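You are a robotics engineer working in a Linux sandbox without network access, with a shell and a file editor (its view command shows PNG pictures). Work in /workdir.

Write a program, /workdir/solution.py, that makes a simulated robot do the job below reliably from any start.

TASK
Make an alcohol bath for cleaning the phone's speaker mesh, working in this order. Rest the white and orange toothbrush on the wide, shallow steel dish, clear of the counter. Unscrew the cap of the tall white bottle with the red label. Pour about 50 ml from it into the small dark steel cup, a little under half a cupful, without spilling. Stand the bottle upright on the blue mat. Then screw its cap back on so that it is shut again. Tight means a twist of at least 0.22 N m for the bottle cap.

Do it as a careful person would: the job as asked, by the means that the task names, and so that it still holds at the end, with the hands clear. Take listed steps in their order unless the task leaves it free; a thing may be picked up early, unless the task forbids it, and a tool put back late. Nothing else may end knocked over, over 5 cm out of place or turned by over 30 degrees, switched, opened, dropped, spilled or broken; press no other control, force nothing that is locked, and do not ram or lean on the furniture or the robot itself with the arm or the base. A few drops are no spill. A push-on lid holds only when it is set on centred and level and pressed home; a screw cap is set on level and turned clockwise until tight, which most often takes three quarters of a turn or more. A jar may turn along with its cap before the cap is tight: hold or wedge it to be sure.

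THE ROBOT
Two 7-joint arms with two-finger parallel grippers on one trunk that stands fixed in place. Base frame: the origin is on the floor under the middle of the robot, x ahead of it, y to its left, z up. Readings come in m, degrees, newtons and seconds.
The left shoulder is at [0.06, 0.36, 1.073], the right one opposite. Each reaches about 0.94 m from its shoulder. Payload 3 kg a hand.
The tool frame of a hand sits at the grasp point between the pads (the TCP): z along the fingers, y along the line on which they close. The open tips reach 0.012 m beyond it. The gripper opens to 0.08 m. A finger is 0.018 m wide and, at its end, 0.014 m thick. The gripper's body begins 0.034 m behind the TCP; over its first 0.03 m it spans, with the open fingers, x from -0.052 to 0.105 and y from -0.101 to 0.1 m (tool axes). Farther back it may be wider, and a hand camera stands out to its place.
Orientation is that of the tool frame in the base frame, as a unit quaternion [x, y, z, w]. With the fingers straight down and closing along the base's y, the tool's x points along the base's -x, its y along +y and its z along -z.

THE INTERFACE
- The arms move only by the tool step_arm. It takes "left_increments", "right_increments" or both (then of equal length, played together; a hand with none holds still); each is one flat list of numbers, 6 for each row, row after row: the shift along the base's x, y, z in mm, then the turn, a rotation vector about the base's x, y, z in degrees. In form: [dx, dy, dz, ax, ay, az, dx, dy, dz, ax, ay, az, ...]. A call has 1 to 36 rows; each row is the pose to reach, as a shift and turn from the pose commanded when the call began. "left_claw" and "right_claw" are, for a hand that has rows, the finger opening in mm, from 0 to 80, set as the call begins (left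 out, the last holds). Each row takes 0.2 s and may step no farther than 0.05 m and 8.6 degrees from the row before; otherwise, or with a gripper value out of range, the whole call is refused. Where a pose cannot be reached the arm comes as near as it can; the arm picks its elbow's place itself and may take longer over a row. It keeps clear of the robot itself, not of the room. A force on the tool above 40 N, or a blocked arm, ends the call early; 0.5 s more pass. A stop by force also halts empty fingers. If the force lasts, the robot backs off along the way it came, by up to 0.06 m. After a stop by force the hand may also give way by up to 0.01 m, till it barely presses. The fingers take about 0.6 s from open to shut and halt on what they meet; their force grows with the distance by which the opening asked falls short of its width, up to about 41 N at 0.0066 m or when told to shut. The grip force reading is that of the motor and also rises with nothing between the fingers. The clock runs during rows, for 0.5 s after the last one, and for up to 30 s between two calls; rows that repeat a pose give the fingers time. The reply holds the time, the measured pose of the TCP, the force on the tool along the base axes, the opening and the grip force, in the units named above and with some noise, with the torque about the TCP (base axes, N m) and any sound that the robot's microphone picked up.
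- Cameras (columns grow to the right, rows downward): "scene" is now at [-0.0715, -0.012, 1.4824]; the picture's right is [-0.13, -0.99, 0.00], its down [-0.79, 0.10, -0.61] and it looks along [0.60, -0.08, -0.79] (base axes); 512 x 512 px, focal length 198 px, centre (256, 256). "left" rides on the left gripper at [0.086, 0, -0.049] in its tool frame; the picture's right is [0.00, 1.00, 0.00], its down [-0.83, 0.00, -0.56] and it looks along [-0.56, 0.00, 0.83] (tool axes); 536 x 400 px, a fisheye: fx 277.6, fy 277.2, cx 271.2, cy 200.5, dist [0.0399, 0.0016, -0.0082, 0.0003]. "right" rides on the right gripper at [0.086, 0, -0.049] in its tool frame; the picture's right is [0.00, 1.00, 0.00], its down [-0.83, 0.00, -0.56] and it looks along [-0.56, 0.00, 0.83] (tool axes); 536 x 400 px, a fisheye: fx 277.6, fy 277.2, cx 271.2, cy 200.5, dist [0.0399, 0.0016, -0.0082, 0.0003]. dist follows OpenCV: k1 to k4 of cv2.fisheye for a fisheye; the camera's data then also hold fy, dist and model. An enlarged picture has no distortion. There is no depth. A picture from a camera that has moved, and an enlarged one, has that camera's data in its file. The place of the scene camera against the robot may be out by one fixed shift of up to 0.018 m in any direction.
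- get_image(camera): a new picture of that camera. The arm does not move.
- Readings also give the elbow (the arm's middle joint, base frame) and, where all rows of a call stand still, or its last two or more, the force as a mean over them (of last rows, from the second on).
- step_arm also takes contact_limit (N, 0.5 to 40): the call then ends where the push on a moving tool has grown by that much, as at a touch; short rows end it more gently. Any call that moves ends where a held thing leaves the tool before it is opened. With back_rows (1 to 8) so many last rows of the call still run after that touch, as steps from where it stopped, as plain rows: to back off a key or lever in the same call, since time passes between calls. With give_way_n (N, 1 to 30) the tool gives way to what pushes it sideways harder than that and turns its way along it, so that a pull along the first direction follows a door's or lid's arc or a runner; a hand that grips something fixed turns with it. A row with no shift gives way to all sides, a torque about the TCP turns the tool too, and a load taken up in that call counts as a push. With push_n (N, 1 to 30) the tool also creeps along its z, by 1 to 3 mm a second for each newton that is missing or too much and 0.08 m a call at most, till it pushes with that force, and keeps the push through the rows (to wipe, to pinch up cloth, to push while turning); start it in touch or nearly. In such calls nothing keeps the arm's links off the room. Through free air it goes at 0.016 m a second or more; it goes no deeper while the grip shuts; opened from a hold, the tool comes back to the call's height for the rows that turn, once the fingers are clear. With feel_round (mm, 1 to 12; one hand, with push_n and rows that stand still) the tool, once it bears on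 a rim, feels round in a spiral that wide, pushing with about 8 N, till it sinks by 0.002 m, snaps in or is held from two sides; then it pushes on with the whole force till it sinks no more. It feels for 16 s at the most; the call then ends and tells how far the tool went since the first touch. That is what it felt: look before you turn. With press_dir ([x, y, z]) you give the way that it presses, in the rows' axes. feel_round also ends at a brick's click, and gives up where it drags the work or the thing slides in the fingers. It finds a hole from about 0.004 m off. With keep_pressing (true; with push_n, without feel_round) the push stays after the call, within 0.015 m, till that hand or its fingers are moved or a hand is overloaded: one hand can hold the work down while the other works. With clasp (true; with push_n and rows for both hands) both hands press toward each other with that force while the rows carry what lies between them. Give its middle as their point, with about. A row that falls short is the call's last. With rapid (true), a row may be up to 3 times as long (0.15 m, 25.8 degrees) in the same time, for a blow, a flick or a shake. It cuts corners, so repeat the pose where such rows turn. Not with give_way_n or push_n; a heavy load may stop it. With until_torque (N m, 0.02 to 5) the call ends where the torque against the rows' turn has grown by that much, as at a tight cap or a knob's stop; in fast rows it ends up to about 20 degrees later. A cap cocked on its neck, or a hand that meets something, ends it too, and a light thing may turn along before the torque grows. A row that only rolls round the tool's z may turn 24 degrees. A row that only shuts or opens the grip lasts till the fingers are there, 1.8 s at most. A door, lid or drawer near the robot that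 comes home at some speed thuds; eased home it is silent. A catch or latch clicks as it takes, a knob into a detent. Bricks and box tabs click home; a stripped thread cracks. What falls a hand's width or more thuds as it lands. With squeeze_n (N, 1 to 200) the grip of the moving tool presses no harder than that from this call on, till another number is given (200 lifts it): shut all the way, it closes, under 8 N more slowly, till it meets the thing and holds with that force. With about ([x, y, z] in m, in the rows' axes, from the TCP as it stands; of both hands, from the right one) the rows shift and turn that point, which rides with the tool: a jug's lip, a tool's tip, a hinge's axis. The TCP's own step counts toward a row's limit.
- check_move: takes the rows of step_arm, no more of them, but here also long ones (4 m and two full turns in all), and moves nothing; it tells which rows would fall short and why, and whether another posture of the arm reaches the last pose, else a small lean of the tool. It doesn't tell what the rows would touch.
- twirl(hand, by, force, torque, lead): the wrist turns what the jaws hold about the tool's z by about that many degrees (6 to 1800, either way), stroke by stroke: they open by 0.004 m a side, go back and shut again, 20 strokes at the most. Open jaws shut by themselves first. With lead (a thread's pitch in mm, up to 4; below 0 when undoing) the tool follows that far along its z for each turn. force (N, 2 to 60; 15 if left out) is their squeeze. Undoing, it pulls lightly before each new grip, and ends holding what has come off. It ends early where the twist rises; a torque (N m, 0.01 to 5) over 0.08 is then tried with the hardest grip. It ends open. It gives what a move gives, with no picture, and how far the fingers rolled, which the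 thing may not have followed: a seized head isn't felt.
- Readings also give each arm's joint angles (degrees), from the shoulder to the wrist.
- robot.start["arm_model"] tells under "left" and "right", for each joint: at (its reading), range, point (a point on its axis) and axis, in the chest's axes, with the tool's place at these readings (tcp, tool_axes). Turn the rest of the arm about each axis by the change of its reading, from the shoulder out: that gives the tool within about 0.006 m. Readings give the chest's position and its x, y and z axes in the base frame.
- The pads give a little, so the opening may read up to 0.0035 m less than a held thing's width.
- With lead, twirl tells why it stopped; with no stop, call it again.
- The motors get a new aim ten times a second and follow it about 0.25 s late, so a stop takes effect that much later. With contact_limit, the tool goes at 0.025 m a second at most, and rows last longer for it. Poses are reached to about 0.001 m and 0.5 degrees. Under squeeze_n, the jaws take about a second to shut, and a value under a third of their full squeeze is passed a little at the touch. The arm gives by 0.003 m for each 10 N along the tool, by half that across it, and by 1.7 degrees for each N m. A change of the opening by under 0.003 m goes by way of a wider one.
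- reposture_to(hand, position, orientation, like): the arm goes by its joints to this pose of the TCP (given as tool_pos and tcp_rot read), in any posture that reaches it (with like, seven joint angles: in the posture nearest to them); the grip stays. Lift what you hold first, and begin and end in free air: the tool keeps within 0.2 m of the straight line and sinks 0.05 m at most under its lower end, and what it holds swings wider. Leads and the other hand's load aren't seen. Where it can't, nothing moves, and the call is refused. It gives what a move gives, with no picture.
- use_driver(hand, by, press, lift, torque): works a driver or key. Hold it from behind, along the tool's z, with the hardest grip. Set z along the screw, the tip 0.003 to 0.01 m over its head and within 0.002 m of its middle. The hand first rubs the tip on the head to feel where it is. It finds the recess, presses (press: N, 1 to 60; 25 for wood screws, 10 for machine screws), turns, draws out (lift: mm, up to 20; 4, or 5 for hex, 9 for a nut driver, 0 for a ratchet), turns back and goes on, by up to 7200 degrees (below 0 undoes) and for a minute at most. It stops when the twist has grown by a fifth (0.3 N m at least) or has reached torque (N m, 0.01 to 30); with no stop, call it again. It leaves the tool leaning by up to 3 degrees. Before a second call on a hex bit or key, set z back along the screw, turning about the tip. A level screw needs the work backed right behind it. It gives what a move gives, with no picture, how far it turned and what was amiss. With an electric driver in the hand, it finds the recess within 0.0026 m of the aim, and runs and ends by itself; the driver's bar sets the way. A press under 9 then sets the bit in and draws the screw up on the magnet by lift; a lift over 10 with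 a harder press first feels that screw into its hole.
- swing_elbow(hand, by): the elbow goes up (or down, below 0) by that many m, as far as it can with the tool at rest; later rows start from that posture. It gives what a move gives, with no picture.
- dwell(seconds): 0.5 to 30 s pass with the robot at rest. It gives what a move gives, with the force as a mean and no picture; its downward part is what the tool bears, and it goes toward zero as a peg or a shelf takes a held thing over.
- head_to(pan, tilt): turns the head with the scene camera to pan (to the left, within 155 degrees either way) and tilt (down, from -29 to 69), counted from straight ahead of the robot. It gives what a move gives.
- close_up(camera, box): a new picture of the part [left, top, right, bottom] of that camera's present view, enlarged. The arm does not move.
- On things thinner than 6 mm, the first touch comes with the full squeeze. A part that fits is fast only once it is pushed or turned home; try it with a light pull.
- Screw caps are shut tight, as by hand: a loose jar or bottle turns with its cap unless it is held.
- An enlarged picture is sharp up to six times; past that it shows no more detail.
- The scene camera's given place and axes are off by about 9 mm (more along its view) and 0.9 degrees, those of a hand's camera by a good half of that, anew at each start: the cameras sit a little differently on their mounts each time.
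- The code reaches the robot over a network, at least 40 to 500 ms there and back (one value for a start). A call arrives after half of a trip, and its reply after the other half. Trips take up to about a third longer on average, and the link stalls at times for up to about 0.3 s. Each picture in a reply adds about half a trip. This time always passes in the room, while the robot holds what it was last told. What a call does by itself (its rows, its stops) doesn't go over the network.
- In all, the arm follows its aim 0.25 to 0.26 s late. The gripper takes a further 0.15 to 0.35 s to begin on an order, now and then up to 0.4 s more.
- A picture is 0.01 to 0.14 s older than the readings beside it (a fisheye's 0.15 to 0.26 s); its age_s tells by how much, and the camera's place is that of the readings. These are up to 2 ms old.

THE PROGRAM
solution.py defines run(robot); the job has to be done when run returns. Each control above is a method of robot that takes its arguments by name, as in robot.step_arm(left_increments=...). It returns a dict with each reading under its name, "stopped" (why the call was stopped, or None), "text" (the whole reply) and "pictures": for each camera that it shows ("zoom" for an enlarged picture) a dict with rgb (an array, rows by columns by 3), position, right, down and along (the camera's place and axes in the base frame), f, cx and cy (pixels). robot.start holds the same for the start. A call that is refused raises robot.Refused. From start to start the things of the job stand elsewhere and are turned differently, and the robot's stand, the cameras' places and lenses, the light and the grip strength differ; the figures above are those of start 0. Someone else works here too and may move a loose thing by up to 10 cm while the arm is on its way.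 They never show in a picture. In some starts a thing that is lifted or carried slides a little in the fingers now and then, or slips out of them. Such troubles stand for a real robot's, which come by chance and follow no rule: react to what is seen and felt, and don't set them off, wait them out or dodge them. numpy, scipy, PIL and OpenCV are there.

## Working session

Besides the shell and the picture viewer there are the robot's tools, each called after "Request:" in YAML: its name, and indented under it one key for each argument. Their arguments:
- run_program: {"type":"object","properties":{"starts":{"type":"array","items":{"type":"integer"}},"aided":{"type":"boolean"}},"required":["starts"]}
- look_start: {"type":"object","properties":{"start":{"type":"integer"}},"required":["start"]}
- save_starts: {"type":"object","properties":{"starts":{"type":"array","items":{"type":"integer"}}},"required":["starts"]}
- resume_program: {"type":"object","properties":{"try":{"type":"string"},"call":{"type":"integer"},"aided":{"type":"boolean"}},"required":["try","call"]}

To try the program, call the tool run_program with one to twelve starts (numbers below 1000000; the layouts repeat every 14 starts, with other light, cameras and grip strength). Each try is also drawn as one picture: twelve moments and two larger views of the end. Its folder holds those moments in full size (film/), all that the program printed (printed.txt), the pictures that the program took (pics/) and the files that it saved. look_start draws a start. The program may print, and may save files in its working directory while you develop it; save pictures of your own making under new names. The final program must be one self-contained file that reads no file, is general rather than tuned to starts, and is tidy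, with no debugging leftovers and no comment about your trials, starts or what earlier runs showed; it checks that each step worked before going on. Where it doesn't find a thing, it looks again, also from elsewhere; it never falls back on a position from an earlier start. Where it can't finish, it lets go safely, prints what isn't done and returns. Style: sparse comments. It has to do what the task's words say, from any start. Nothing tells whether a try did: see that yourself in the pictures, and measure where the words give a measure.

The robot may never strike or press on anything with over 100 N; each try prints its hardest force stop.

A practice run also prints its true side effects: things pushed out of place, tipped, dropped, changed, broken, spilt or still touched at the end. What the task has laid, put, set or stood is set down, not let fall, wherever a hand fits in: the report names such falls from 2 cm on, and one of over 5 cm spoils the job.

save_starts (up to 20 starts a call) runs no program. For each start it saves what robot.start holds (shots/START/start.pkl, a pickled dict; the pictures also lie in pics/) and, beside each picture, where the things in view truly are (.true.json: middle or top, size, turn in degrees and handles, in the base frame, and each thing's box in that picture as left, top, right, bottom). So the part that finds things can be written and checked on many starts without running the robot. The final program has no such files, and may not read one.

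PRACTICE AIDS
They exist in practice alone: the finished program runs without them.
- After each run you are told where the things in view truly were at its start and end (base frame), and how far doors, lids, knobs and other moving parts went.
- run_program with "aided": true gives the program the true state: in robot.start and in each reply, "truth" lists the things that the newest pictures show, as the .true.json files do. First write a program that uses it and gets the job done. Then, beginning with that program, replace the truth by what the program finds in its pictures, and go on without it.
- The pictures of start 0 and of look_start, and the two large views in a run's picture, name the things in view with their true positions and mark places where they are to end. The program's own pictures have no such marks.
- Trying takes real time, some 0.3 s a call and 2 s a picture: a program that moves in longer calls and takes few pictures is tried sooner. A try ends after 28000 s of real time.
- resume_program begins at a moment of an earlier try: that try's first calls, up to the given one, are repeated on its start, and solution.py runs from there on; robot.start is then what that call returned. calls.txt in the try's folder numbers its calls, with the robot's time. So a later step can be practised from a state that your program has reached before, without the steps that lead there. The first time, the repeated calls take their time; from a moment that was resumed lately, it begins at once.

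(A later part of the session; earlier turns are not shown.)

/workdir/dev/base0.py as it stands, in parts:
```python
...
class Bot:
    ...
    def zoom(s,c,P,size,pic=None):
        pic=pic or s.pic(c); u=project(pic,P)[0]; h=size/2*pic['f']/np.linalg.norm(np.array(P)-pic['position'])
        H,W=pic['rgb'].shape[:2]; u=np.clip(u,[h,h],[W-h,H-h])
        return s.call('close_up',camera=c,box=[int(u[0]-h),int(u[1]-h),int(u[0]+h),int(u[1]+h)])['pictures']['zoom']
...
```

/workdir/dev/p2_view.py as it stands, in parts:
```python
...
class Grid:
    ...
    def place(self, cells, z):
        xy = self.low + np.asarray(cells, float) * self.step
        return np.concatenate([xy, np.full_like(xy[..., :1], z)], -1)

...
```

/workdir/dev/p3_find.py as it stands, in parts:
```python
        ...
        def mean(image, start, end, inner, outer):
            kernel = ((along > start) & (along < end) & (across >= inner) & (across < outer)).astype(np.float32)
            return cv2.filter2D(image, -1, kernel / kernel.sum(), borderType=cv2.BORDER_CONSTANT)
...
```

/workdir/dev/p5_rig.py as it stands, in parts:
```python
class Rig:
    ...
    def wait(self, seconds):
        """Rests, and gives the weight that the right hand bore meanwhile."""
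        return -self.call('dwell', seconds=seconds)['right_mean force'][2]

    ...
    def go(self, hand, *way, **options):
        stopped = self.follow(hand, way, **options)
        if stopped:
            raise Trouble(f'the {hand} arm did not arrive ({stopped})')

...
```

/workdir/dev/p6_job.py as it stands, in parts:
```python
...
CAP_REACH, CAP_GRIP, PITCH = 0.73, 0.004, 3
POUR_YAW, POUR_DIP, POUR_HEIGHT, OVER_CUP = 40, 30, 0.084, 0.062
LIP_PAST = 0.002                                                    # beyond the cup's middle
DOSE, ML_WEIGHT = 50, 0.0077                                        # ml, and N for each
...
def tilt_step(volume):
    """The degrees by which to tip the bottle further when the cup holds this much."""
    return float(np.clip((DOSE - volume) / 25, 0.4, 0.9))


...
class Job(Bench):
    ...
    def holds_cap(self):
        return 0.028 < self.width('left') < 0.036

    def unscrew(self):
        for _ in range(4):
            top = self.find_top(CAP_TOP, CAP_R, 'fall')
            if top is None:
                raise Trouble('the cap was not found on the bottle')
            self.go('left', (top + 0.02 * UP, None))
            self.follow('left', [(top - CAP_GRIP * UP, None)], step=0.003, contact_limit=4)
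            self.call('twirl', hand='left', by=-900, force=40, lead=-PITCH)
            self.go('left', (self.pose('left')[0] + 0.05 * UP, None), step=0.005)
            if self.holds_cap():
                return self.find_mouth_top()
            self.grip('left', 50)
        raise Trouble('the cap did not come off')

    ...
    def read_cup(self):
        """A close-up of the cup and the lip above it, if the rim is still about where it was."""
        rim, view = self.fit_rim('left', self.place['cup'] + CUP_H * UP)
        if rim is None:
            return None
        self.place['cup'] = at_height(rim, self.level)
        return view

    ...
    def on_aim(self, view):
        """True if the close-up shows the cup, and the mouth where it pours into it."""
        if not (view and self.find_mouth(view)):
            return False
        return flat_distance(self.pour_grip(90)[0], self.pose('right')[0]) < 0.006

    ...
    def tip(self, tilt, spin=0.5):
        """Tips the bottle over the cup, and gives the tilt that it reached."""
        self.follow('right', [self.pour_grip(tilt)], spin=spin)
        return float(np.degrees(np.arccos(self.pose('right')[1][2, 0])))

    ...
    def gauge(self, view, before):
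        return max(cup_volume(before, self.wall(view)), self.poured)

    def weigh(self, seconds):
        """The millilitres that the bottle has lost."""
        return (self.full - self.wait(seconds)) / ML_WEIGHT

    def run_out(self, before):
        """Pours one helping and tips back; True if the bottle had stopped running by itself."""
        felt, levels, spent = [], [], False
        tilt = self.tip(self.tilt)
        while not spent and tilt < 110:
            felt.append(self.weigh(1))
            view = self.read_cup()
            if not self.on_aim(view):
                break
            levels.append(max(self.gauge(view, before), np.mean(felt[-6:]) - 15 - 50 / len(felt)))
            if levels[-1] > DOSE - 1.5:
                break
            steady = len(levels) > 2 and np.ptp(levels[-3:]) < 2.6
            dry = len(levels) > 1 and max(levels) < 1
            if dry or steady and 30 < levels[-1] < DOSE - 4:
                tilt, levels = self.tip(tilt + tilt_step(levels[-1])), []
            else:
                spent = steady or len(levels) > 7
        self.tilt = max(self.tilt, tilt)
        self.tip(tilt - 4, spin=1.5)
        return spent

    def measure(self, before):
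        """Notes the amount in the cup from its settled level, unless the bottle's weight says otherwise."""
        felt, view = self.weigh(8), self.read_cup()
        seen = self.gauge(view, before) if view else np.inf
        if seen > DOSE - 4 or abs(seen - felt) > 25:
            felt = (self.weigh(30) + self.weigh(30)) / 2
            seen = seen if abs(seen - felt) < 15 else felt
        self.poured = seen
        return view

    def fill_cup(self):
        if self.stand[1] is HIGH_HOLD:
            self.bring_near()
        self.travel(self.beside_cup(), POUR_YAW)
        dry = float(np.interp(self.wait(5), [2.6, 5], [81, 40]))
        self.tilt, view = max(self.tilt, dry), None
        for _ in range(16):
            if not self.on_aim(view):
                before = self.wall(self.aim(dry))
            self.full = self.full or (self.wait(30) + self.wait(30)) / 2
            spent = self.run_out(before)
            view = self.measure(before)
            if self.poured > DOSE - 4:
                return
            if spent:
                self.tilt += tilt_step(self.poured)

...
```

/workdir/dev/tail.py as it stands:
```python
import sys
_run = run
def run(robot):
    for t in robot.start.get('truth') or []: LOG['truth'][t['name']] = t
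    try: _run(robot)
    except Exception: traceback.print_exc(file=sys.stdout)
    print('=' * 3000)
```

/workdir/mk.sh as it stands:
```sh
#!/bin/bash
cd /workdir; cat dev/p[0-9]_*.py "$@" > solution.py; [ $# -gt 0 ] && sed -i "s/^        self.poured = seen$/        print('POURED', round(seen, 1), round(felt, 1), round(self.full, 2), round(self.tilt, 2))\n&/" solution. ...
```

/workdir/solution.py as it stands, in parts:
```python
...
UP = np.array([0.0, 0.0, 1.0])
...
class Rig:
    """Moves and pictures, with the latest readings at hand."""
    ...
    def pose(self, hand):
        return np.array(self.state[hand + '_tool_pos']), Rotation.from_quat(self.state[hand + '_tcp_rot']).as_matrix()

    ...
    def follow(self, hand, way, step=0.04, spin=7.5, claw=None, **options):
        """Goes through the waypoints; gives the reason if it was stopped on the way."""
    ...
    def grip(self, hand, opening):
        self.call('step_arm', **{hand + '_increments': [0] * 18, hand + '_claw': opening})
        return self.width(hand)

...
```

```bash
cd /workdir && awk '/>> bring_near/{f=1} /<< unscrew/{exit} f' runs/033_start416/printed.txt | cut -c1-260; grep -h "calibrate" runs/033_start41[06]/printed.txt
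```

```text
>> bring_near ()
>> work_spot ()
<< work_spot ([ 0.55   -0.18    0.7988],50)
>> lift (0.0300)
   TRUE alcohol bottle [0.598, -0.227, 0.921] tilt 1
   TRUE bottle cap [0.599, -0.226, 1.008] tilt 1
58 104s R112 step_arm r [0.5946, -0.2303, 0.9432] q [-2, 14, 2, 145, 133, 75, 15] F [-0.1, 0.6, -3.0] w 0.0723 
60 dwell 1 [0.14, 0.06, -2.5] [-0.21, 0.09, 0.11]
   [61] fit_grip ([-0.115 -0.     0.004],0.7232)
   GRIP 0.115 true 0.115 depth 0.004 true 0.005
<< lift None
>> carry ([ 0.55   -0.18    0.8288],50)
   TRUE alcohol bottle [0.551, -0.18, 0.922] tilt 1
   TRUE bottle cap [0.552, -0.18, 1.009] tilt 1
62 110s R119 step_arm r [0.5477, -0.184, 0.9443] q [0, 11, 5, 151, 134, 76, 13] F [0.5, -0.9, -1.6] w 0.0723 
64 dwell 1 [0.28, 0.24, -2.43] [0.17, -0.01, 0.02]
   [65] fit_grip ([-0.115 -0.     0.005],0.6601)
   GRIP 0.115 true 0.115 depth 0.005 true 0.005
<< carry None
>> set_down ([ 0.55   -0.18    0.7988],[-0.075  0.     0.004])
   TRUE alcohol bottle [0.55, -0.18, 0.893] tilt 0
   TRUE bottle cap [0.551, -0.18, 0.98] tilt 0
66 118s R127 step_arm r [0.547, -0.184, 0.9149] q [0, 16, 4, 149, 133, 79, 10] F [0.2, -0.5, -0.8] w 0.0723 stopped in row 18 (right hand): the force on the tool changed by as much as was asked; the commanded pose now lies on the row's line, as far along as th
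67 dwell 1 [0.04, -0.43, -0.02] [-0.25, -0.13, 0.07]
   TRUE bottle cap [0.549, -0.18, 0.98] tilt 0
68 121s R129 step_arm r [0.5464, -0.1835, 0.9151] q [0, 16, 4, 149, 133, 79, 9] F [0.5, -0.9, -0.5] w 0.0799 
69 123s R130 step_arm r [0.5474, -0.1831, 0.8723] q [0, 25, 4, 146, 133, 83, 5] F [0.1, -0.3, 0.7] w 0.0799 
>> close_on_bottle ()
70 126s R131 step_arm r [0.5474, -0.183, 0.8725] q [0, 24, 4, 146, 133, 82, 6] F [0.4, -1.0, -0.3] w 0.0721 
<< close_on_bottle True
<< set_down None
<< bring_near None
<< handle None
71 130s R135 step_arm l [0.5495, -0.1799, 1.0783] q [27, 39, 33, 67, -20, 80, -113] F [0.7, -0.2, -0.8] w 0.0503 
>> unscrew ()
>> find_top (0.1890,0.0164,fall)
72 133s R137 step_arm l [0.5503, -0.1797, 1.0428] q [22, 41, 38, 71, -25, 76, -150] F [-0.3, -0.7, -0.4] w 0.0503 
   [73] find_ring ([ 0.5493 -0.1801  0.9884],1.0000)
74 139s R142 step_arm l [0.5495, -0.1792, 1.0431] q [38, 36, 14, 72, -9, 74, -1] F [-0.2, 0.0, -0.3] w 0.0503 
75 141s R144 step_arm l [0.5505, -0.1806, 1.0426] q [40, 36, 11, 72, -6, 73, 21] F [0.8, 0.0, 1.5] w 0.0503 
   [76] find_ring ([ 0.5496 -0.1794  0.9892],0.9833)
<< find_top [ 0.5494 -0.1798  0.9888]
77 143s R146 step_arm l [0.5489, -0.1801, 1.008] q [40, 36, 11, 76, -7, 68, 21] F [0.6, 0.0, 0.0] w 0.0503 
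78 146s R148 step_arm l [0.5497, -0.179, 0.9863] q [40, 37, 11, 77, -7, 66, 22] F [0.3, -0.5, -0.1] w 0.0503 
   TRUE bottle cap [0.549, -0.182, 0.983] tilt 1
79 195s R192 twirl l [0.549, -0.1782, 0.9902] q [33, 38, 20, 77, -13, 67, -29] F [-0.4, -0.5, 0.7] w 0.0489 it turns too hard, or the strokes slip, at about 1.01 N m
   TEXT , tilt: [-11.7, 50.0] | fingers rolled: -274.0 | strokes: 6 | stopped: it turns too hard, or the strokes slip, at about 1.01 N m
80 199s R196 step_arm l [0.5489, -0.1779, 1.0397] q [33, 36, 20, 73, -12, 73, -29] F [-0.2, -0.4, 1.1] w 0.0489 
81 200s R197 step_arm l [0.5489, -0.1779, 1.0396] q [33, 36, 20, 73, -12, 73, -29] F [0.6, 0.2, 0.9] w 0.0489 
>> find_top (0.1890,0.0164,fall)
82 204s R200 step_arm l [0.5504, -0.1792, 1.0427] q [39, 36, 12, 72, -7, 73, 22] F [0.0, -0.1, -0.1] w 0.0489 
   [83] find_ring ([ 0.5485 -0.1817  0.9929],0.9500)
84 210s R206 step_arm l [0.55, -0.1799, 1.0434] q [23, 40, 36, 72, -23, 75, -130] F [-0.2, -0.3, -0.3] w 0.0489 
85 211s R207 step_arm l [0.5496, -0.1793, 1.0425] q [22, 41, 40, 71, -26, 76, -150] F [0.1, 0.6, 1.0] w 0.0489 
   [86] find_ring ([ 0.5486 -0.182   0.9922],0.9667)
<< find_top [ 0.5486 -0.1818  0.9925]
87 213s R210 step_arm l [0.5481, -0.1814, 1.0137] q [22, 42, 39, 74, -26, 73, -149] F [-0.2, -0.2, 0.4] w 0.0489 
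88 216s R212 step_arm l [0.5491, -0.1829, 0.9883] q [22, 44, 38, 75, -27, 70, -149] F [0.2, 0.2, -0.5] w 0.0489 
89 239s R232 twirl l [0.5481, -0.1811, 0.9877] q [21, 44, 39, 76, -28, 70, -157] F [0.6, -0.2, -0.4] w 0.0502 it turns too hard, or the strokes slip, at about 1.15 N m
   TEXT , tilt: [-11.7, 50.0] | fingers rolled: -48.0 | strokes: 3 | stopped: it turns too hard, or the strokes slip, at about 1.15 N m
90 243s R235 step_arm l [0.5485, -0.1805, 1.0379] q [21, 42, 40, 71, -27, 76, -158] F [-0.3, 0.7, -0.3] w 0.0502 
91 244s R236 step_arm l [0.5485, -0.1805, 1.0378] q [21, 42, 40, 71, -27, 76, -158] F [0.2, -0.5, -0.3] w 0.0502 
>> find_top (0.1890,0.0164,fall)
92 246s R237 step_arm l [0.5498, -0.1806, 1.0435] q [22, 41, 39, 71, -25, 76, -151] F [-0.3, -0.5, 0.0] w 0.0502 
   [93] find_ring ([ 0.5485 -0.1817  0.9921],1.0000)
94 252s R243 step_arm l [0.5495, -0.1794, 1.0425] q [38, 36, 14, 72, -9, 73, 1] F [-0.1, -0.5, 0.1] w 0.0502 
95 254s R246 step_arm l [0.55, -0.1804, 1.0426] q [40, 36, 11, 71, -7, 74, 21] F [-0.3, -0.1, -0.2] w 0.0502 
   [96] find_ring ([ 0.5487 -0.1814  0.9925],0.9417)
<< find_top [ 0.5486 -0.1815  0.9923]
97 256s R248 step_arm l [0.5476, -0.1801, 1.0129] q [40, 36, 11, 75, -7, 69, 22] F [-0.8, 0.6, 0.2] w 0.0502 
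98 259s R251 step_arm l [0.5494, -0.1828, 0.9882] q [40, 38, 11, 76, -8, 67, 22] F [0.3, 0.3, -1.0] w 0.0502 
   TRUE bottle cap [0.55, -0.18, 0.983] tilt 0
99 309s R293 twirl l [0.5492, -0.1808, 0.9892] q [18, 46, 44, 75, -32, 72, -177] F [0.1, -0.6, 0.5] w 0.0502 it turns too hard, or the strokes slip, at about 1.41 N m
   TEXT , tilt: [-11.7, 50.0] | fingers rolled: -173.0 | strokes: 6 | stopped: it turns too hard, or the strokes slip, at about 1.41 N m
100 313s R296 step_arm l [0.5492, -0.1794, 1.039] q [19, 44, 45, 71, -30, 78, -178] F [0.3, 0.7, -0.1] w 0.0502 
101 314s R297 step_arm l [0.5493, -0.1794, 1.039] q [19, 44, 45, 71, -30, 78, -178] F [0.1, 0.2, 0.1] w 0.0502 
>> find_top (0.1890,0.0164,fall)
102 316s R299 step_arm l [0.5493, -0.1817, 1.0429] q [22, 42, 40, 70, -26, 77, -150] F [0.6, 0.0, -0.3] w 0.0502 
   [103] find_ring ([ 0.5494 -0.1808  0.992 ],0.9917)
104 322s R306 step_arm l [0.5503, -0.1792, 1.0433] q [37, 36, 16, 72, -9, 73, 0] F [0.3, 1.1, 0.6] w 0.0502 
105 324s R307 step_arm l [0.55, -0.1807, 1.0425] q [39, 36, 12, 71, -7, 74, 21] F [0.7, -0.4, 0.3] w 0.0502 
   [106] find_ring ([ 0.5495 -0.1801  0.9925],0.9500)
<< find_top [ 0.5495 -0.1804  0.9923]
107 326s R310 step_arm l [0.5492, -0.1788, 1.0127] q [39, 36, 12, 75, -8, 69, 22] F [0.0, 0.5, 0.1] w 0.0502 
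108 329s R313 step_arm l [0.5504, -0.1806, 0.988] q [39, 38, 12, 76, -8, 67, 22] F [-1.1, -0.4, -0.2] w 0.0502 
   TRUE bottle cap [0.55, -0.18, 0.989] tilt 0
109 367s R349 twirl l [0.5493, -0.1813, 0.9947] q [50, 37, -2, 75, 1, 68, 106] F [-0.4, -0.6, -0.9] w 0.0322 it has come off its thread and is still held
   TEXT , tilt: [-11.7, 50.0] | fingers rolled: -272.0 | strokes: 6 | stopped: it has come off its thread and is still held
   TRUE bottle cap [0.55, -0.181, 1.04] tilt 0
110 370s R353 step_arm l [0.5495, -0.1817, 1.0456] q [50, 36, -2, 70, 1, 74, 106] F [-1.0, 0.7, -0.3] w 0.0322 
>> find_mouth_top ()
>> find_top (0.1860,0.0123,rise)
   TRUE bottle cap [0.551, -0.179, 1.033] tilt 0
111 374s R356 step_arm l [0.5501, -0.1788, 1.0385] q [40, 36, 11, 72, -7, 72, 21] F [-0.1, -0.8, -0.1] w 0.0322 
   [112] find_ring ([ 0.5504 -0.1812  0.985 ],1.0000)
   TRUE bottle cap [0.549, -0.179, 1.035] tilt 1
113 380s R363 step_arm l [0.5502, -0.1798, 1.0408] q [24, 40, 36, 71, -23, 75, -129] F [-0.1, 0.7, 0.6] w 0.0322 
   TRUE bottle cap [0.549, -0.179, 1.033] tilt 0
114 382s R364 step_arm l [0.5502, -0.18, 1.0388] q [22, 42, 39, 71, -25, 76, -150] F [-0.6, -0.3, 0.6] w 0.0322 
   [115] find_ring ([ 0.5486 -0.1808  0.9856],1.0000)
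<< find_top [ 0.5495 -0.181   0.9853]
<< find_mouth_top [ 0.5495 -0.181   0.9853]
   [17] calibrate ([-0.001  -0.0073  0.0025 -0.0019  0.0045  0.0106],0.8001)
   [17] calibrate ([ 0.0031  0.0069 -0.0061 -0.004   0.0042 -0.006 ],0.7994)
   [17] calibrate ([-0.0007  0.0024 -0.0107 -0.0016 -0.0085 -0.0033],0.8001)
   [17] calibrate ([-0.0012  0.0004  0.0075 -0.0092 -0.0024 -0.0058],0.7975)
```

```bash
cd /workdir && awk '/REACHED 8[45]/{f=1} /<< fill_cup/{exit} f' runs/033_start410/printed.txt | grep -v "^<<\|>> run_out\|>> measure\|REACHED\|   AT " | sed 's/find_ring //; s/step_arm r//; s/ q \[[^]]*\]//; s/  */ /g; s/\(dwell [0-9]* \[[^]]*\]\).*/\1/' | tr '\n' ';' | sed 's/>> tip/\n&/g' | cut -c1-620 | awk 'NR<=7 || NR>=26'; echo; awk '/REACHED 8[45]/{f=1} /POURED/{exit} f' runs/033_start411/printed.txt | tail -22 | cut -c1-130
```

```text
143 dwell 1 [-0.25, -0.15, -2.39]; [144] ([ 0.518 -0.3846 0.8517],0.8333); [144] ([ 0.5173 -0.3829 0.8912],0.7417); [144] cup_volume 0.0000;145 dwell 1 [-0.04, -0.13, -2.46]; [146] ([ 0.5179 -0.3846 0.8517],0.8333); [146] ([ 0.5173 -0.3829 0.8912],0.7333); [146] cup_volume 0.0000;
>> tip (85.1091);147 386s R498 [0.5728, -0.4463, 0.8804] F [0.1, -1.0, -0.4] w 0.0706 ;148 dwell 1 [0.37, -0.13, 0.1]; [149] ([ 0.5177 -0.3848 0.8517],0.8167); [149] ([ 0.5168 -0.3837 0.8885],0.7250); [149] cup_volume 0.5687;150 dwell 1 [0.31, 0.07, 0.06]; [151] ([ 0.5177 -0.3847 0.8517],0.8083); [151] ([ 0.5168 -0.3837 0.8884],0.7667); [151] cup_volume 0.5687;
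>> tip (81.5433);152 392s R524 [0.5719, -0.4461, 0.8827] F [0.4, -0.4, -2.8] w 0.0706 ;153 dwell 8 [0.02, 0.04, -2.41]; [154] ([ 0.5175 -0.3845 0.8517],0.9917); [154] cup_volume 0.0000;POURED 0.0 3.9 2.44 85.54; [154] ([ 0.5169 -0.3843 0.8963],0.7333);
>> tip (85.5433);155 405s R557 [0.5721, -0.445, 0.8809] F [0.3, -1.1, 0.6] w 0.0706 ;156 dwell 1 [0.43, -0.25, 1.2]; [157] ([ 0.5176 -0.3847 0.8517],0.8083); [157] ([ 0.5165 -0.3823 0.8891],0.6833); [157] cup_volume 0.5687;
>> tip (81.3745);158 410s R579 [0.5721, -0.4459, 0.8819] F [0.1, 0.0, -3.1] w 0.0706 ;159 dwell 8 [-0.02, -0.07, -2.46]; [160] ([ 0.5173 -0.3843 0.8517],0.9833); [160] cup_volume 0.0000;POURED 0.0 -2.6 2.44 85.54; [160] ([ 0.5163 -0.3844 0.8956],0.7500);
>> tip (85.5433);161 422s R611 [0.572, -0.4456, 0.8803] F [-0.2, 0.5, -1.7] w 0.0706 ;162 dwell 1 [0.27, -0.3, -0.78]; [163] ([ 0.517 -0.3842 0.8517],0.8083); [163] ([ 0.5162 -0.383 0.8891],0.7167); [163] cup_volume 0.5687;
>> tip (81.1132); TRUE alcohol bottle [0.579, -0.447, 0.88] tilt 79;164 427s R630 [0.5723, -0.4447, 0.8834] F [-0.6, 0.7, -1.5] w 0.0706 ;165 dwell 8 [-0.08, -0.03, -2.42]; [166] ([ 0.517 -0.3842 0.8517],0.9833); [166] cup_volume 0.0000;POURED 0.0 2.6 2.44 85.54; [166] ([ 0.5171 -0.3829 0.8978],0.7250);
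>> tip (81.6714);223 589s R1085 [0.5698, -0.444, 0.8811] F [0.3, -0.2, -2.7] w 0.0706 ;224 dwell 8 [-0.1, 0.0, -2.54]; [225] ([ 0.514 -0.3819 0.8517],0.9250); [225] cup_volume 0.0000;POURED 0.0 -13.0 2.44 85.67; [225] ([ 0.5139 -0.3817 0.8939],0.7167);
>> tip (85.6714);226 601s R1111 [0.5692, -0.4431, 0.8801] F [-0.1, -0.1, -2.0] w 0.0706 ;227 dwell 1 [-0.08, 0.06, -2.24]; [228] ([ 0.5135 -0.3813 0.8517],0.8000); [228] ([ 0.5134 -0.38 0.8881],0.7167); [228] cup_volume 0.0000;229 dwell 1 [0.35, -0.06, -2.54]; [230] ([ 0.5135 -0.3813 0.8517],0.8000); [230] ([ 0.5134 -0.38 0.8881],0.6833); [230] cup_volume 0.0000;
>> tip (86.5868); TRUE steel rinse cup [0.512, -0.38, 0.826] tilt 0;231 608s R1127 [0.5682, -0.4429, 0.8795] F [-0.1, 1.3, -2.7] w 0.0706 ;232 dwell 1 [0.1, -0.21, -2.69]; [233] ([ 0.5125 -0.3804 0.8517],0.8000); [233] ([ 0.512 -0.3804 0.8865],0.7083); [233] cup_volume 0.0000;234 dwell 1 [0.13, -0.23, -2.5]; [235] ([ 0.5126 -0.3804 0.8517],0.8083); [235] ([ 0.5121 -0.3806 0.8864],0.7250); [235] cup_volume 0.0000;
>> tip (87.1932); TRUE alcohol bottle [0.575, -0.445, 0.877] tilt 85;236 615s R1142 [0.5674, -0.4427, 0.8797] F [-0.5, -0.5, -2.7] w 0.0706 ;237 dwell 1 [0.35, -0.3, -2.17]; [238] ([ 0.5119 -0.3799 0.8517],0.8000); [238] ([ 0.5112 -0.3799 0.8854],0.6500); [238] cup_volume 0.0000;239 dwell 1 [0.14, -0.22, -2.22]; [240] ([ 0.5118 -0.3799 0.8517],0.8000); [240] ([ 0.5112 -0.38 0.8853],0.6583); [240] cup_volume 0.0000;
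>> tip (87.9565); TRUE alcohol bottle [0.574, -0.443, 0.878] tilt 86; TRUE steel rinse cup [0.51, -0.378, 0.826] tilt 0;241 622s R1159 [0.5668, -0.4406, 0.8807] F [-1.0, -0.4, -2.4] w 0.0706 ;242 dwell 1 [0.04, -0.03, -2.47]; [243] ([ 0.5109 -0.3787 0.8517],0.8000); [243] ([ 0.511 -0.3776 0.8847],0.6833); [243] cup_volume 0.0000;244 dwell 1 [-0.27, -0.11, -2.27]; [245] ([ 0.5108 -0.3787 0.8517],0.8000); [245] ([ 0.5108 -0.3775 0.8848],0.6750); [245] cup_volume 0.0000;
>> tip (89.2086);246 629s R1175 [0.5658, -0.4403, 0.8808] F [-0.7, -0.1, -2.8] w 0.0706 ;247 dwell 1 [0.13, 0.09, -2.48]; [248] ([ 0.51 -0.3779 0.8517],0.8083); [248] ([ 0.5094 -0.3776 0.8839],0.6083); [248] cup_volume 0.0000;249 dwell 1 [-0.27, 0.12, -2.38]; [250] ([ 0.5099 -0.3779 0.8517],0.8167); [250] ([ 0.5093 -0.3776 0.8839],0.6583); [250] cup_volume 4.5686;251 dwell 1 [-0.12, -0.04, -2.28]; [252] ([ 0.51 -0.3779 0.8517],0.8083); [252] ([ 0.5094 -0.3776 0.8839],0.6583); [252] cup_volume 0.0000;253 dwell 1 [-0.32, -0.13, -2.49]; [254] ([ 0.51 -0.3779 0.8517],0.8083); [254] ([ 0.5094 -0.3776 0.8839],0.6500); 
>> tip (84.9557); TRUE alcohol bottle [0.572, -0.441, 0.877] tilt 83;257 643s R1202 [0.5651, -0.4389, 0.8806] F [0.4, 0.7, -2.2] w 0.0706 ;258 dwell 8 [0.01, 0.12, -2.47]; [259] ([ 0.5098 -0.3777 0.8517],0.8333); [259] cup_volume 3.9951;POURED 4.0 -3.9 2.44 88.96; [259] ([ 0.509 -0.3761 0.8893],0.6750);
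>> tip (89.8557); TRUE alcohol bottle [0.572, -0.442, 0.881] tilt 87;260 656s R1231 [0.5642, -0.4398, 0.8834] F [1.0, -1.4, 4.0] w 0.0706 ;261 dwell 1 [0.84, -0.82, 3.89]; [262] ([ 0.511 -0.3808 0.8517],0.6833); [262] ([ 0.5079 -0.3765 0.886 ],0.6083); [262] cup_volume 3.4223;
>> tip (85.2815); TRUE alcohol bottle [0.573, -0.445, 0.877] tilt 83; TRUE steel rinse cup [0.51, -0.378, 0.828] tilt 4;263 660s R1253 [0.5657, -0.4422, 0.8797] F [0.9, -0.4, 2.8] w 0.0706 ;264 dwell 8 [0.58, -0.61, 2.47]; [265] ([ 0.5045 -0.3883 0.8517],0.0000); TRUE alcohol bottle [0.574, -0.444, 0.876] tilt 83; TRUE steel rinse cup [0.508, -0.376, 0.826] tilt 0;266 dwell 30 [0.09, -0.12, -1.66];267 dwell 30 [-0.04, -0.02, -2.44];POURED 50.6 50.6 2.44 89.86;

   [154] cup_volume 0.5687
155 dwell 1 [0.04, 0.08, -2.58] [-0.01, -0.22, -0.19]
   [156] find_ring ([ 0.5698 -0.4448  0.8527],0.8167)
   [156] find_ring ([ 0.568  -0.4434  0.8883],1.0000)
   AT 85.21
   [156] cup_volume 0.5687
157 dwell 1 [0.0, -0.09, -2.53] [-0.1, -0.14, -0.12]
   [158] find_ring ([ 0.5698 -0.4449  0.8527],0.8167)
   [158] find_ring ([ 0.568  -0.4434  0.8883],1.0000)
   AT 85.21
   [158] cup_volume 0.5687
>> tip (81.2075)
   TRUE alcohol bottle [0.628, -0.513, 0.885] tilt 81
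159 368s R467 step_arm r [0.6369, -0.5282, 0.8845] q [-13, 27, -16, 121, 90, 62, -41] F [0.6, 0.2, -1.9] w 0.0717 
<< tip 81.6467
   REACHED 81.65
<< run_out True
>> measure (arr)
160 dwell 8 [-0.05, 0.01, -2.39] [-0.07, -0.01, 0.01]
   [161] find_ring ([ 0.5698 -0.4448  0.8527],0.9917)
   AT 81.65
   [161] cup_volume 0.0000
```

```bash
cd /workdir && python3 - <<'EOF'
import cv2,glob,numpy as np
fs=sorted(glob.glob('runs/033_start410/pics/*zoom.png'))
sel=fs[-16:-4]
ims=[]
for f in sel:
    im=cv2.imread(f); h,w=im.shape[:2]
    im=cv2.resize((255*(im[:int(h*.9),int(w*.05):int(w*.95)]/255.)**0.7).astype(np.uint8)[::-1,::-1],(330,330),interpolation=cv2.INTER_AREA)
    cv2.putText(im,f.split('/')[-1][:3],(3,322),0,0.5,(0,255,255),1); ims.append(im)
cv2.imwrite('v/a.png',np.vstack([np.hstack(ims[i:i+4]) for i in range(0,12,4)]))
print([f.split('/')[-1] for f in sorted(glob.glob('runs/033_start410/pics/*.png'))[-30:]])
EOF
```

```text
['280_zoom.png', '283_zoom.png', '285_zoom.png', '288_zoom.png', '290_zoom.png', '292_zoom.png', '294_zoom.png', '296_zoom.png', '300_zoom.png', '303_zoom.png', '306_zoom.png', '312_right.png', '314_right.png', '316_left.png', '319_right.png', '321_right.png', '323_right.png', '325_right.png', '327_right.png', '330_right.png', '332_right.png', '334_right.png', '336_right.png', '338_right.png', '339_left.png', '347_zoom.png', '351_zoom.png', '364_zoom.png', '367_zoom.png', '371_left.png']
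```

View /workdir/v/a.png

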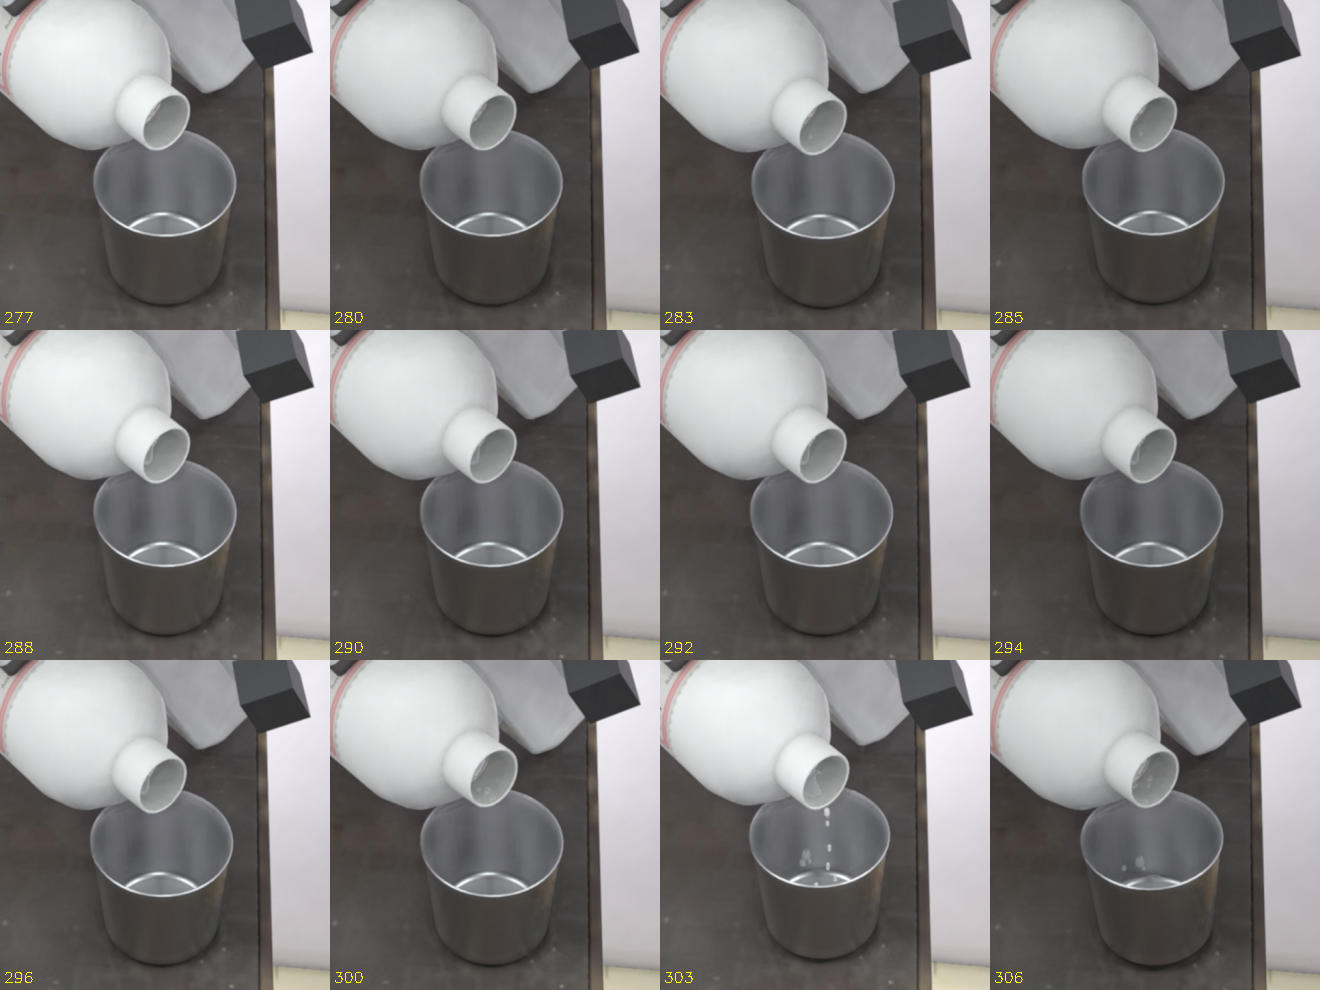

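```bash
cd /workdir; grep -l "too hard" runs/*/printed.txt; grep -h "TEXT.*fingers rolled: -" runs/0[12]*/printed.txt | sed 's/.*fingers rolled//' | cut -c1-70 | sort | uniq -c; python3 - <<'EOF'
import cv2,glob,numpy as np
fs=sorted(glob.glob('runs/033_start416/pics/*zoom.png'))[2:10]
ims=[]
for f in fs:
    im=cv2.resize(cv2.imread(f),(330,330),interpolation=cv2.INTER_AREA)
    cv2.putText(im,f.split('/')[-1][:3],(3,322),0,0.5,(0,255,255),1); ims.append(im)
cv2.imwrite('v/a.png',np.vstack([np.hstack(ims[i:i+4]) for i in range(0,8,4)]))
EOF
cat dev/p[1-5]_*.py > solution.py; cat >> solution.py <<'EOF'
def run(robot):
    robot.start.setdefault('pictures', {})
    for h in ('left', 'right'): robot.start['pictures'].setdefault(h, None)
    g = Rig(robot)
    def show(tag):
        s = g.state; print(tag, s['left_tool_pos'], 'F', s['left_force'], s['right_force'], 'M', s['left_moment'], 'w', s['left_gripper_width'], (s['stopped'] or '')[:70])
    def cap():
        for t in robot.get_image(camera='right').get('truth') or []:
            if t['name'] in ('bottle cap', 'alcohol bottle'): print('  ', t['name'], t['centre'], t.get('tilt'), t.get('yaw'))
    show('start'); cap(); robot.get_image(camera='left')
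    g.grip('left', 0); show('grip'); cap()
    g.follow('left', [(g.pose('left')[0] + 0.02 * UP, None)], step=0.001, contact_limit=6); show('pull'); cap()
EOF
```

```text
runs/033_start416/printed.txt
      5 : -271.0 | strokes: 3 | stopped: it has come off its thread and is sti
     25 : -271.0 | strokes: 4 | stopped: it has come off its thread and is sti
      1 : -291.0 | strokes: 4 | stopped: it has come off its thread and is sti
      3 : -431.0 | strokes: 4 | stopped: it has come off its thread and is sti
     31 : -441.0 | strokes: 4 | stopped: it has come off its thread and is sti
      2 : -451.0 | strokes: 5 | stopped: it has come off its thread and is sti
```

View /workdir/v/a.png

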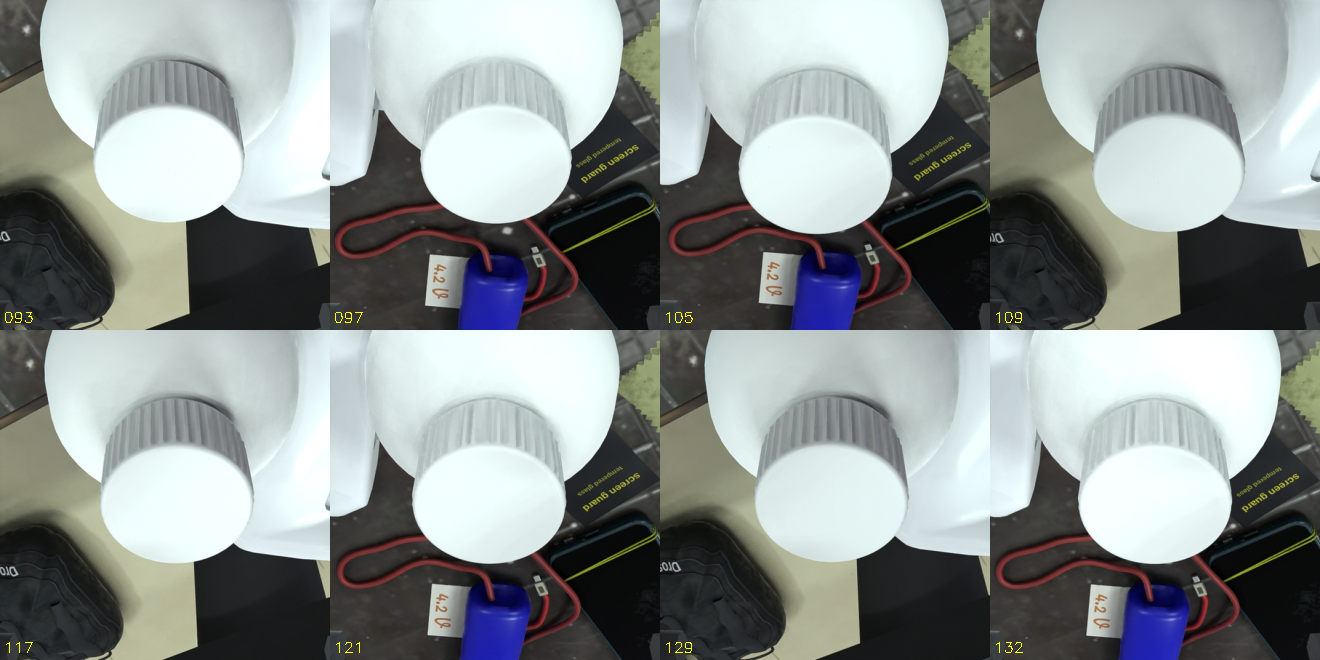

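Request:
resume_program:
  try: "033_start416"
  call: 79
  aided: true

```text
start 416: the program ran to its end; ended at 204 s after 6 calls; force stops 0; side effects: alcohol bottle is still touched; alcohol bottle/cap is still touched; picture: runs/034_start416/film.png
truly, at the start (base frame, m): toothbrush middle [0.556, 0.033, 0.809], turned -113.0 degrees; steel parts dish middle [0.85, 0.11, 0.821], turned -90.0 degrees; alcohol bottle middle [0.597, -0.227, 0.893], turned 112.0 degrees; steel rinse cup middle [0.538, -0.451, 0.826], turned 113.0 degrees; silicone repair mat middle [0.628, 0.137, 0.802], turned -90.0 degrees; bottle cap middle [0.597, -0.227, 0.98], turned 112.0 degrees; red lead middle [0.726, -0.298, 0.805]; sim tray middle [0.721, 0.136, 0.803], turned -100.0 degrees; pink screwdriver middle [0.748, 0.068, 0.806], turned 83.0 degrees; pink swivel cap middle [0.755, 0.123, 0.808], turned to -0.0 degrees (shut 0.0, open 360.0); main board middle [0.6, -0.53, 0.801], turned -78.0 degrees; black wrapper middle [0.687, -0.199, 0.8]; pry pick middle [0.621, 0.243, 0.802], turned -80.0 degrees; battery pack middle [0.776, -0.326, 0.815], turned -37.0 degrees
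truly, at the end (base frame, m): toothbrush middle [0.876, 0.1, 0.835], turned 167.0 degrees; steel parts dish middle [0.85, 0.11, 0.821], turned -90.0 degrees; alcohol bottle middle [0.549, -0.181, 0.893], turned 119.0 degrees; steel rinse cup middle [0.538, -0.451, 0.826], turned 113.0 degrees; silicone repair mat middle [0.628, 0.137, 0.802], turned -90.0 degrees; bottle cap middle [0.549, -0.181, 1.004], turned 31.0 degrees; black wrapper middle [0.687, -0.199, 0.8]; microfibre cloth middle [0.688, -0.124, 0.805]; camera module middle [0.725, -0.149, 0.806], turned -115.0 degrees; camera gasket middle [0.612, 0.005, 0.803], turned -55.0 degrees; old battery middle [0.74, -0.132, 0.802], turned -124.0 degrees; red lead middle [0.726, -0.298, 0.805]; lead connector middle [0.754, -0.263, 0.802], turned -100.0 degrees; glue tube middle [0.758, -0.049, 0.809], turned -165.0 degrees; short lead middle [0.782, -0.283, 0.803]; teal phone middle [0.806, -0.214, 0.806], turned -89.0 degrees
truly, parts that move: pink swivel cap turns from 0 (shut) to 360 (open) degrees: -0 at the start, -0 to -0 on the way, -0 at the end
start [0.5491, -0.1783, 0.9901] F [-0.8, 0.6, 0.7] [0.7, -0.3, 0.5] M [-0.01, 0.01, -0.02] w 0.0492 it turns too hard, or the strokes slip, at about 1.01 N m
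   alcohol bottle [0.549, -0.181, 0.893] 1 119.0
   bottle cap [0.549, -0.182, 0.983] 1 30.0
grip [0.549, -0.1783, 0.9901] F [0.4, 0.2, 0.2] [1.2, -1.6, 0.2] M [-0.01, 0.0, 0.0] w 0.032 
   alcohol bottle [0.55, -0.181, 0.893] 1 119.0
   bottle cap [0.549, -0.182, 0.983] 1 31.0
pull [0.5491, -0.1776, 1.0107] F [-0.5, 0.1, -0.3] [0.0, -0.2, -0.1] M [-0.02, 0.01, -0.01] w 0.032 
   alcohol bottle [0.549, -0.181, 0.893] 1 119.0
   bottle cap [0.549, -0.181, 1.004] 1 31.0
```

```bash
cd /workdir && python3 - <<'EOF'
p='dev/p6_job.py'; s=open(p).read()
def rep(a,b):
    global s
    assert s.count(a)==1,(a,s.count(a)); s=s.replace(a,b)
rep("= 40, 30, 0.084, 0.062","= 40, 30, 0.0855, 0.062")
rep("""    def unscrew(self):
        for _ in range(4):""","""    def unscrew(self):
        for _ in range(6):""")
rep("""lead=-PITCH)
            self.go(""","""lead=-PITCH)
            if not self.holds_cap():
                self.grip('left', 0)
                if self.follow('left', [(self.pose('left')[0] + 0.012 * UP, None)], step=0.001, contact_limit=5):
                    self.grip('left', 50)
            self.go(""")
old=s[s.index("    def run_out(self"):s.index("    def fill_cup(self")]
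rep(old,'''    def run_out(self, before):
        """Pours one helping and tips back; True if the bottle had stopped running by itself."""
        felt, levels, seen, spent = [], [], self.poured, False
        tilt = self.tip(self.tilt)
        while not spent and tilt < 110:
            felt.append(self.weigh(1))
            least = np.mean(felt[-6:]) - 15 - 50 / len(felt)
            if least > seen + 25:       # far too light: the cup's rim may bear it
                self.raised += 0.002
                break
            view = self.read_cup()
            if not self.on_aim(view):
                break
            seen = self.gauge(view, before)
            levels.append(max(seen, least))
            if levels[-1] > DOSE - 2.5:
                break
            steady = len(levels) > 2 and np.ptp(levels[-3:]) < 2.6
            dry = len(levels) > 1 and max(levels) < 1
            if dry or steady and 30 < levels[-1] and max(levels) < DOSE - 9:
                tilt, levels = self.tip(tilt + tilt_step(levels[-1])), []
            else:
                spent = steady or len(levels) > 7
        self.tilt = max(self.tilt, tilt)
        self.tip(tilt - 4, spin=1.5)
        self.wait(3)
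        self.go('right', (self.pose('right')[0] + 0.006 * UP, None), step=0.002)
        return spent

    def measure(self, before):
        """Notes the amount in the cup from its settled level, unless the bottle's weight says otherwise."""
        felt, view = self.weigh(8), self.read_cup()
        seen = self.gauge(view, before) if view else np.inf
        if seen > DOSE - 4 or abs(seen - felt) > 25:
            felt = (self.weigh(30) + self.weigh(30)) / 2
            seen = seen if abs(seen - felt) < 15 else felt
        self.poured = seen
        return view

''')
rep('''"""Pours one helping and tips back; True''','''"""Pours one helping, tips back and rises clear; True''')
open(p,'w').write(s)
EOF
cat > dev/x_low.py <<'EOF'

LAYOUTS = [(.545,-.196),(.487,-.173),(.519,-.372),(.621,-.279),(.535,-.125),(.467,-.353),(.553,-.226),(.501,-.328),(.516,-.173),(.571,-.182),(.597,-.227),(.549,-.292),(.517,-.193),(.495,-.188)]
_survey = Job.survey
def survey(self):
    _survey(self)
    L = int(np.argmin(np.linalg.norm(np.array(LAYOUTS) - self.place['bottle'][:2], axis=1)))
    self.raised = {4: -0.0015, 1: -0.004, 2: -0.005, 12: -0.003}.get(L, 0); print('LAYOUT', L, self.raised)
    if L == 7:
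        call = self.call
        def short_twirl(name, **a):
            if name == 'twirl': a['by'] = -60; self.call = call
            return call(name, **a)
        self.call = short_twirl
Job.survey = survey
_measure = Job.measure
def measure(self, b):
    print('POURED raised', round(self.raised, 4)); return _measure(self, b)
Job.measure = measure
EOF
./mk.sh dev/log.py dev/x_low.py dev/tail.py
```

```text
1474 solution.py
```

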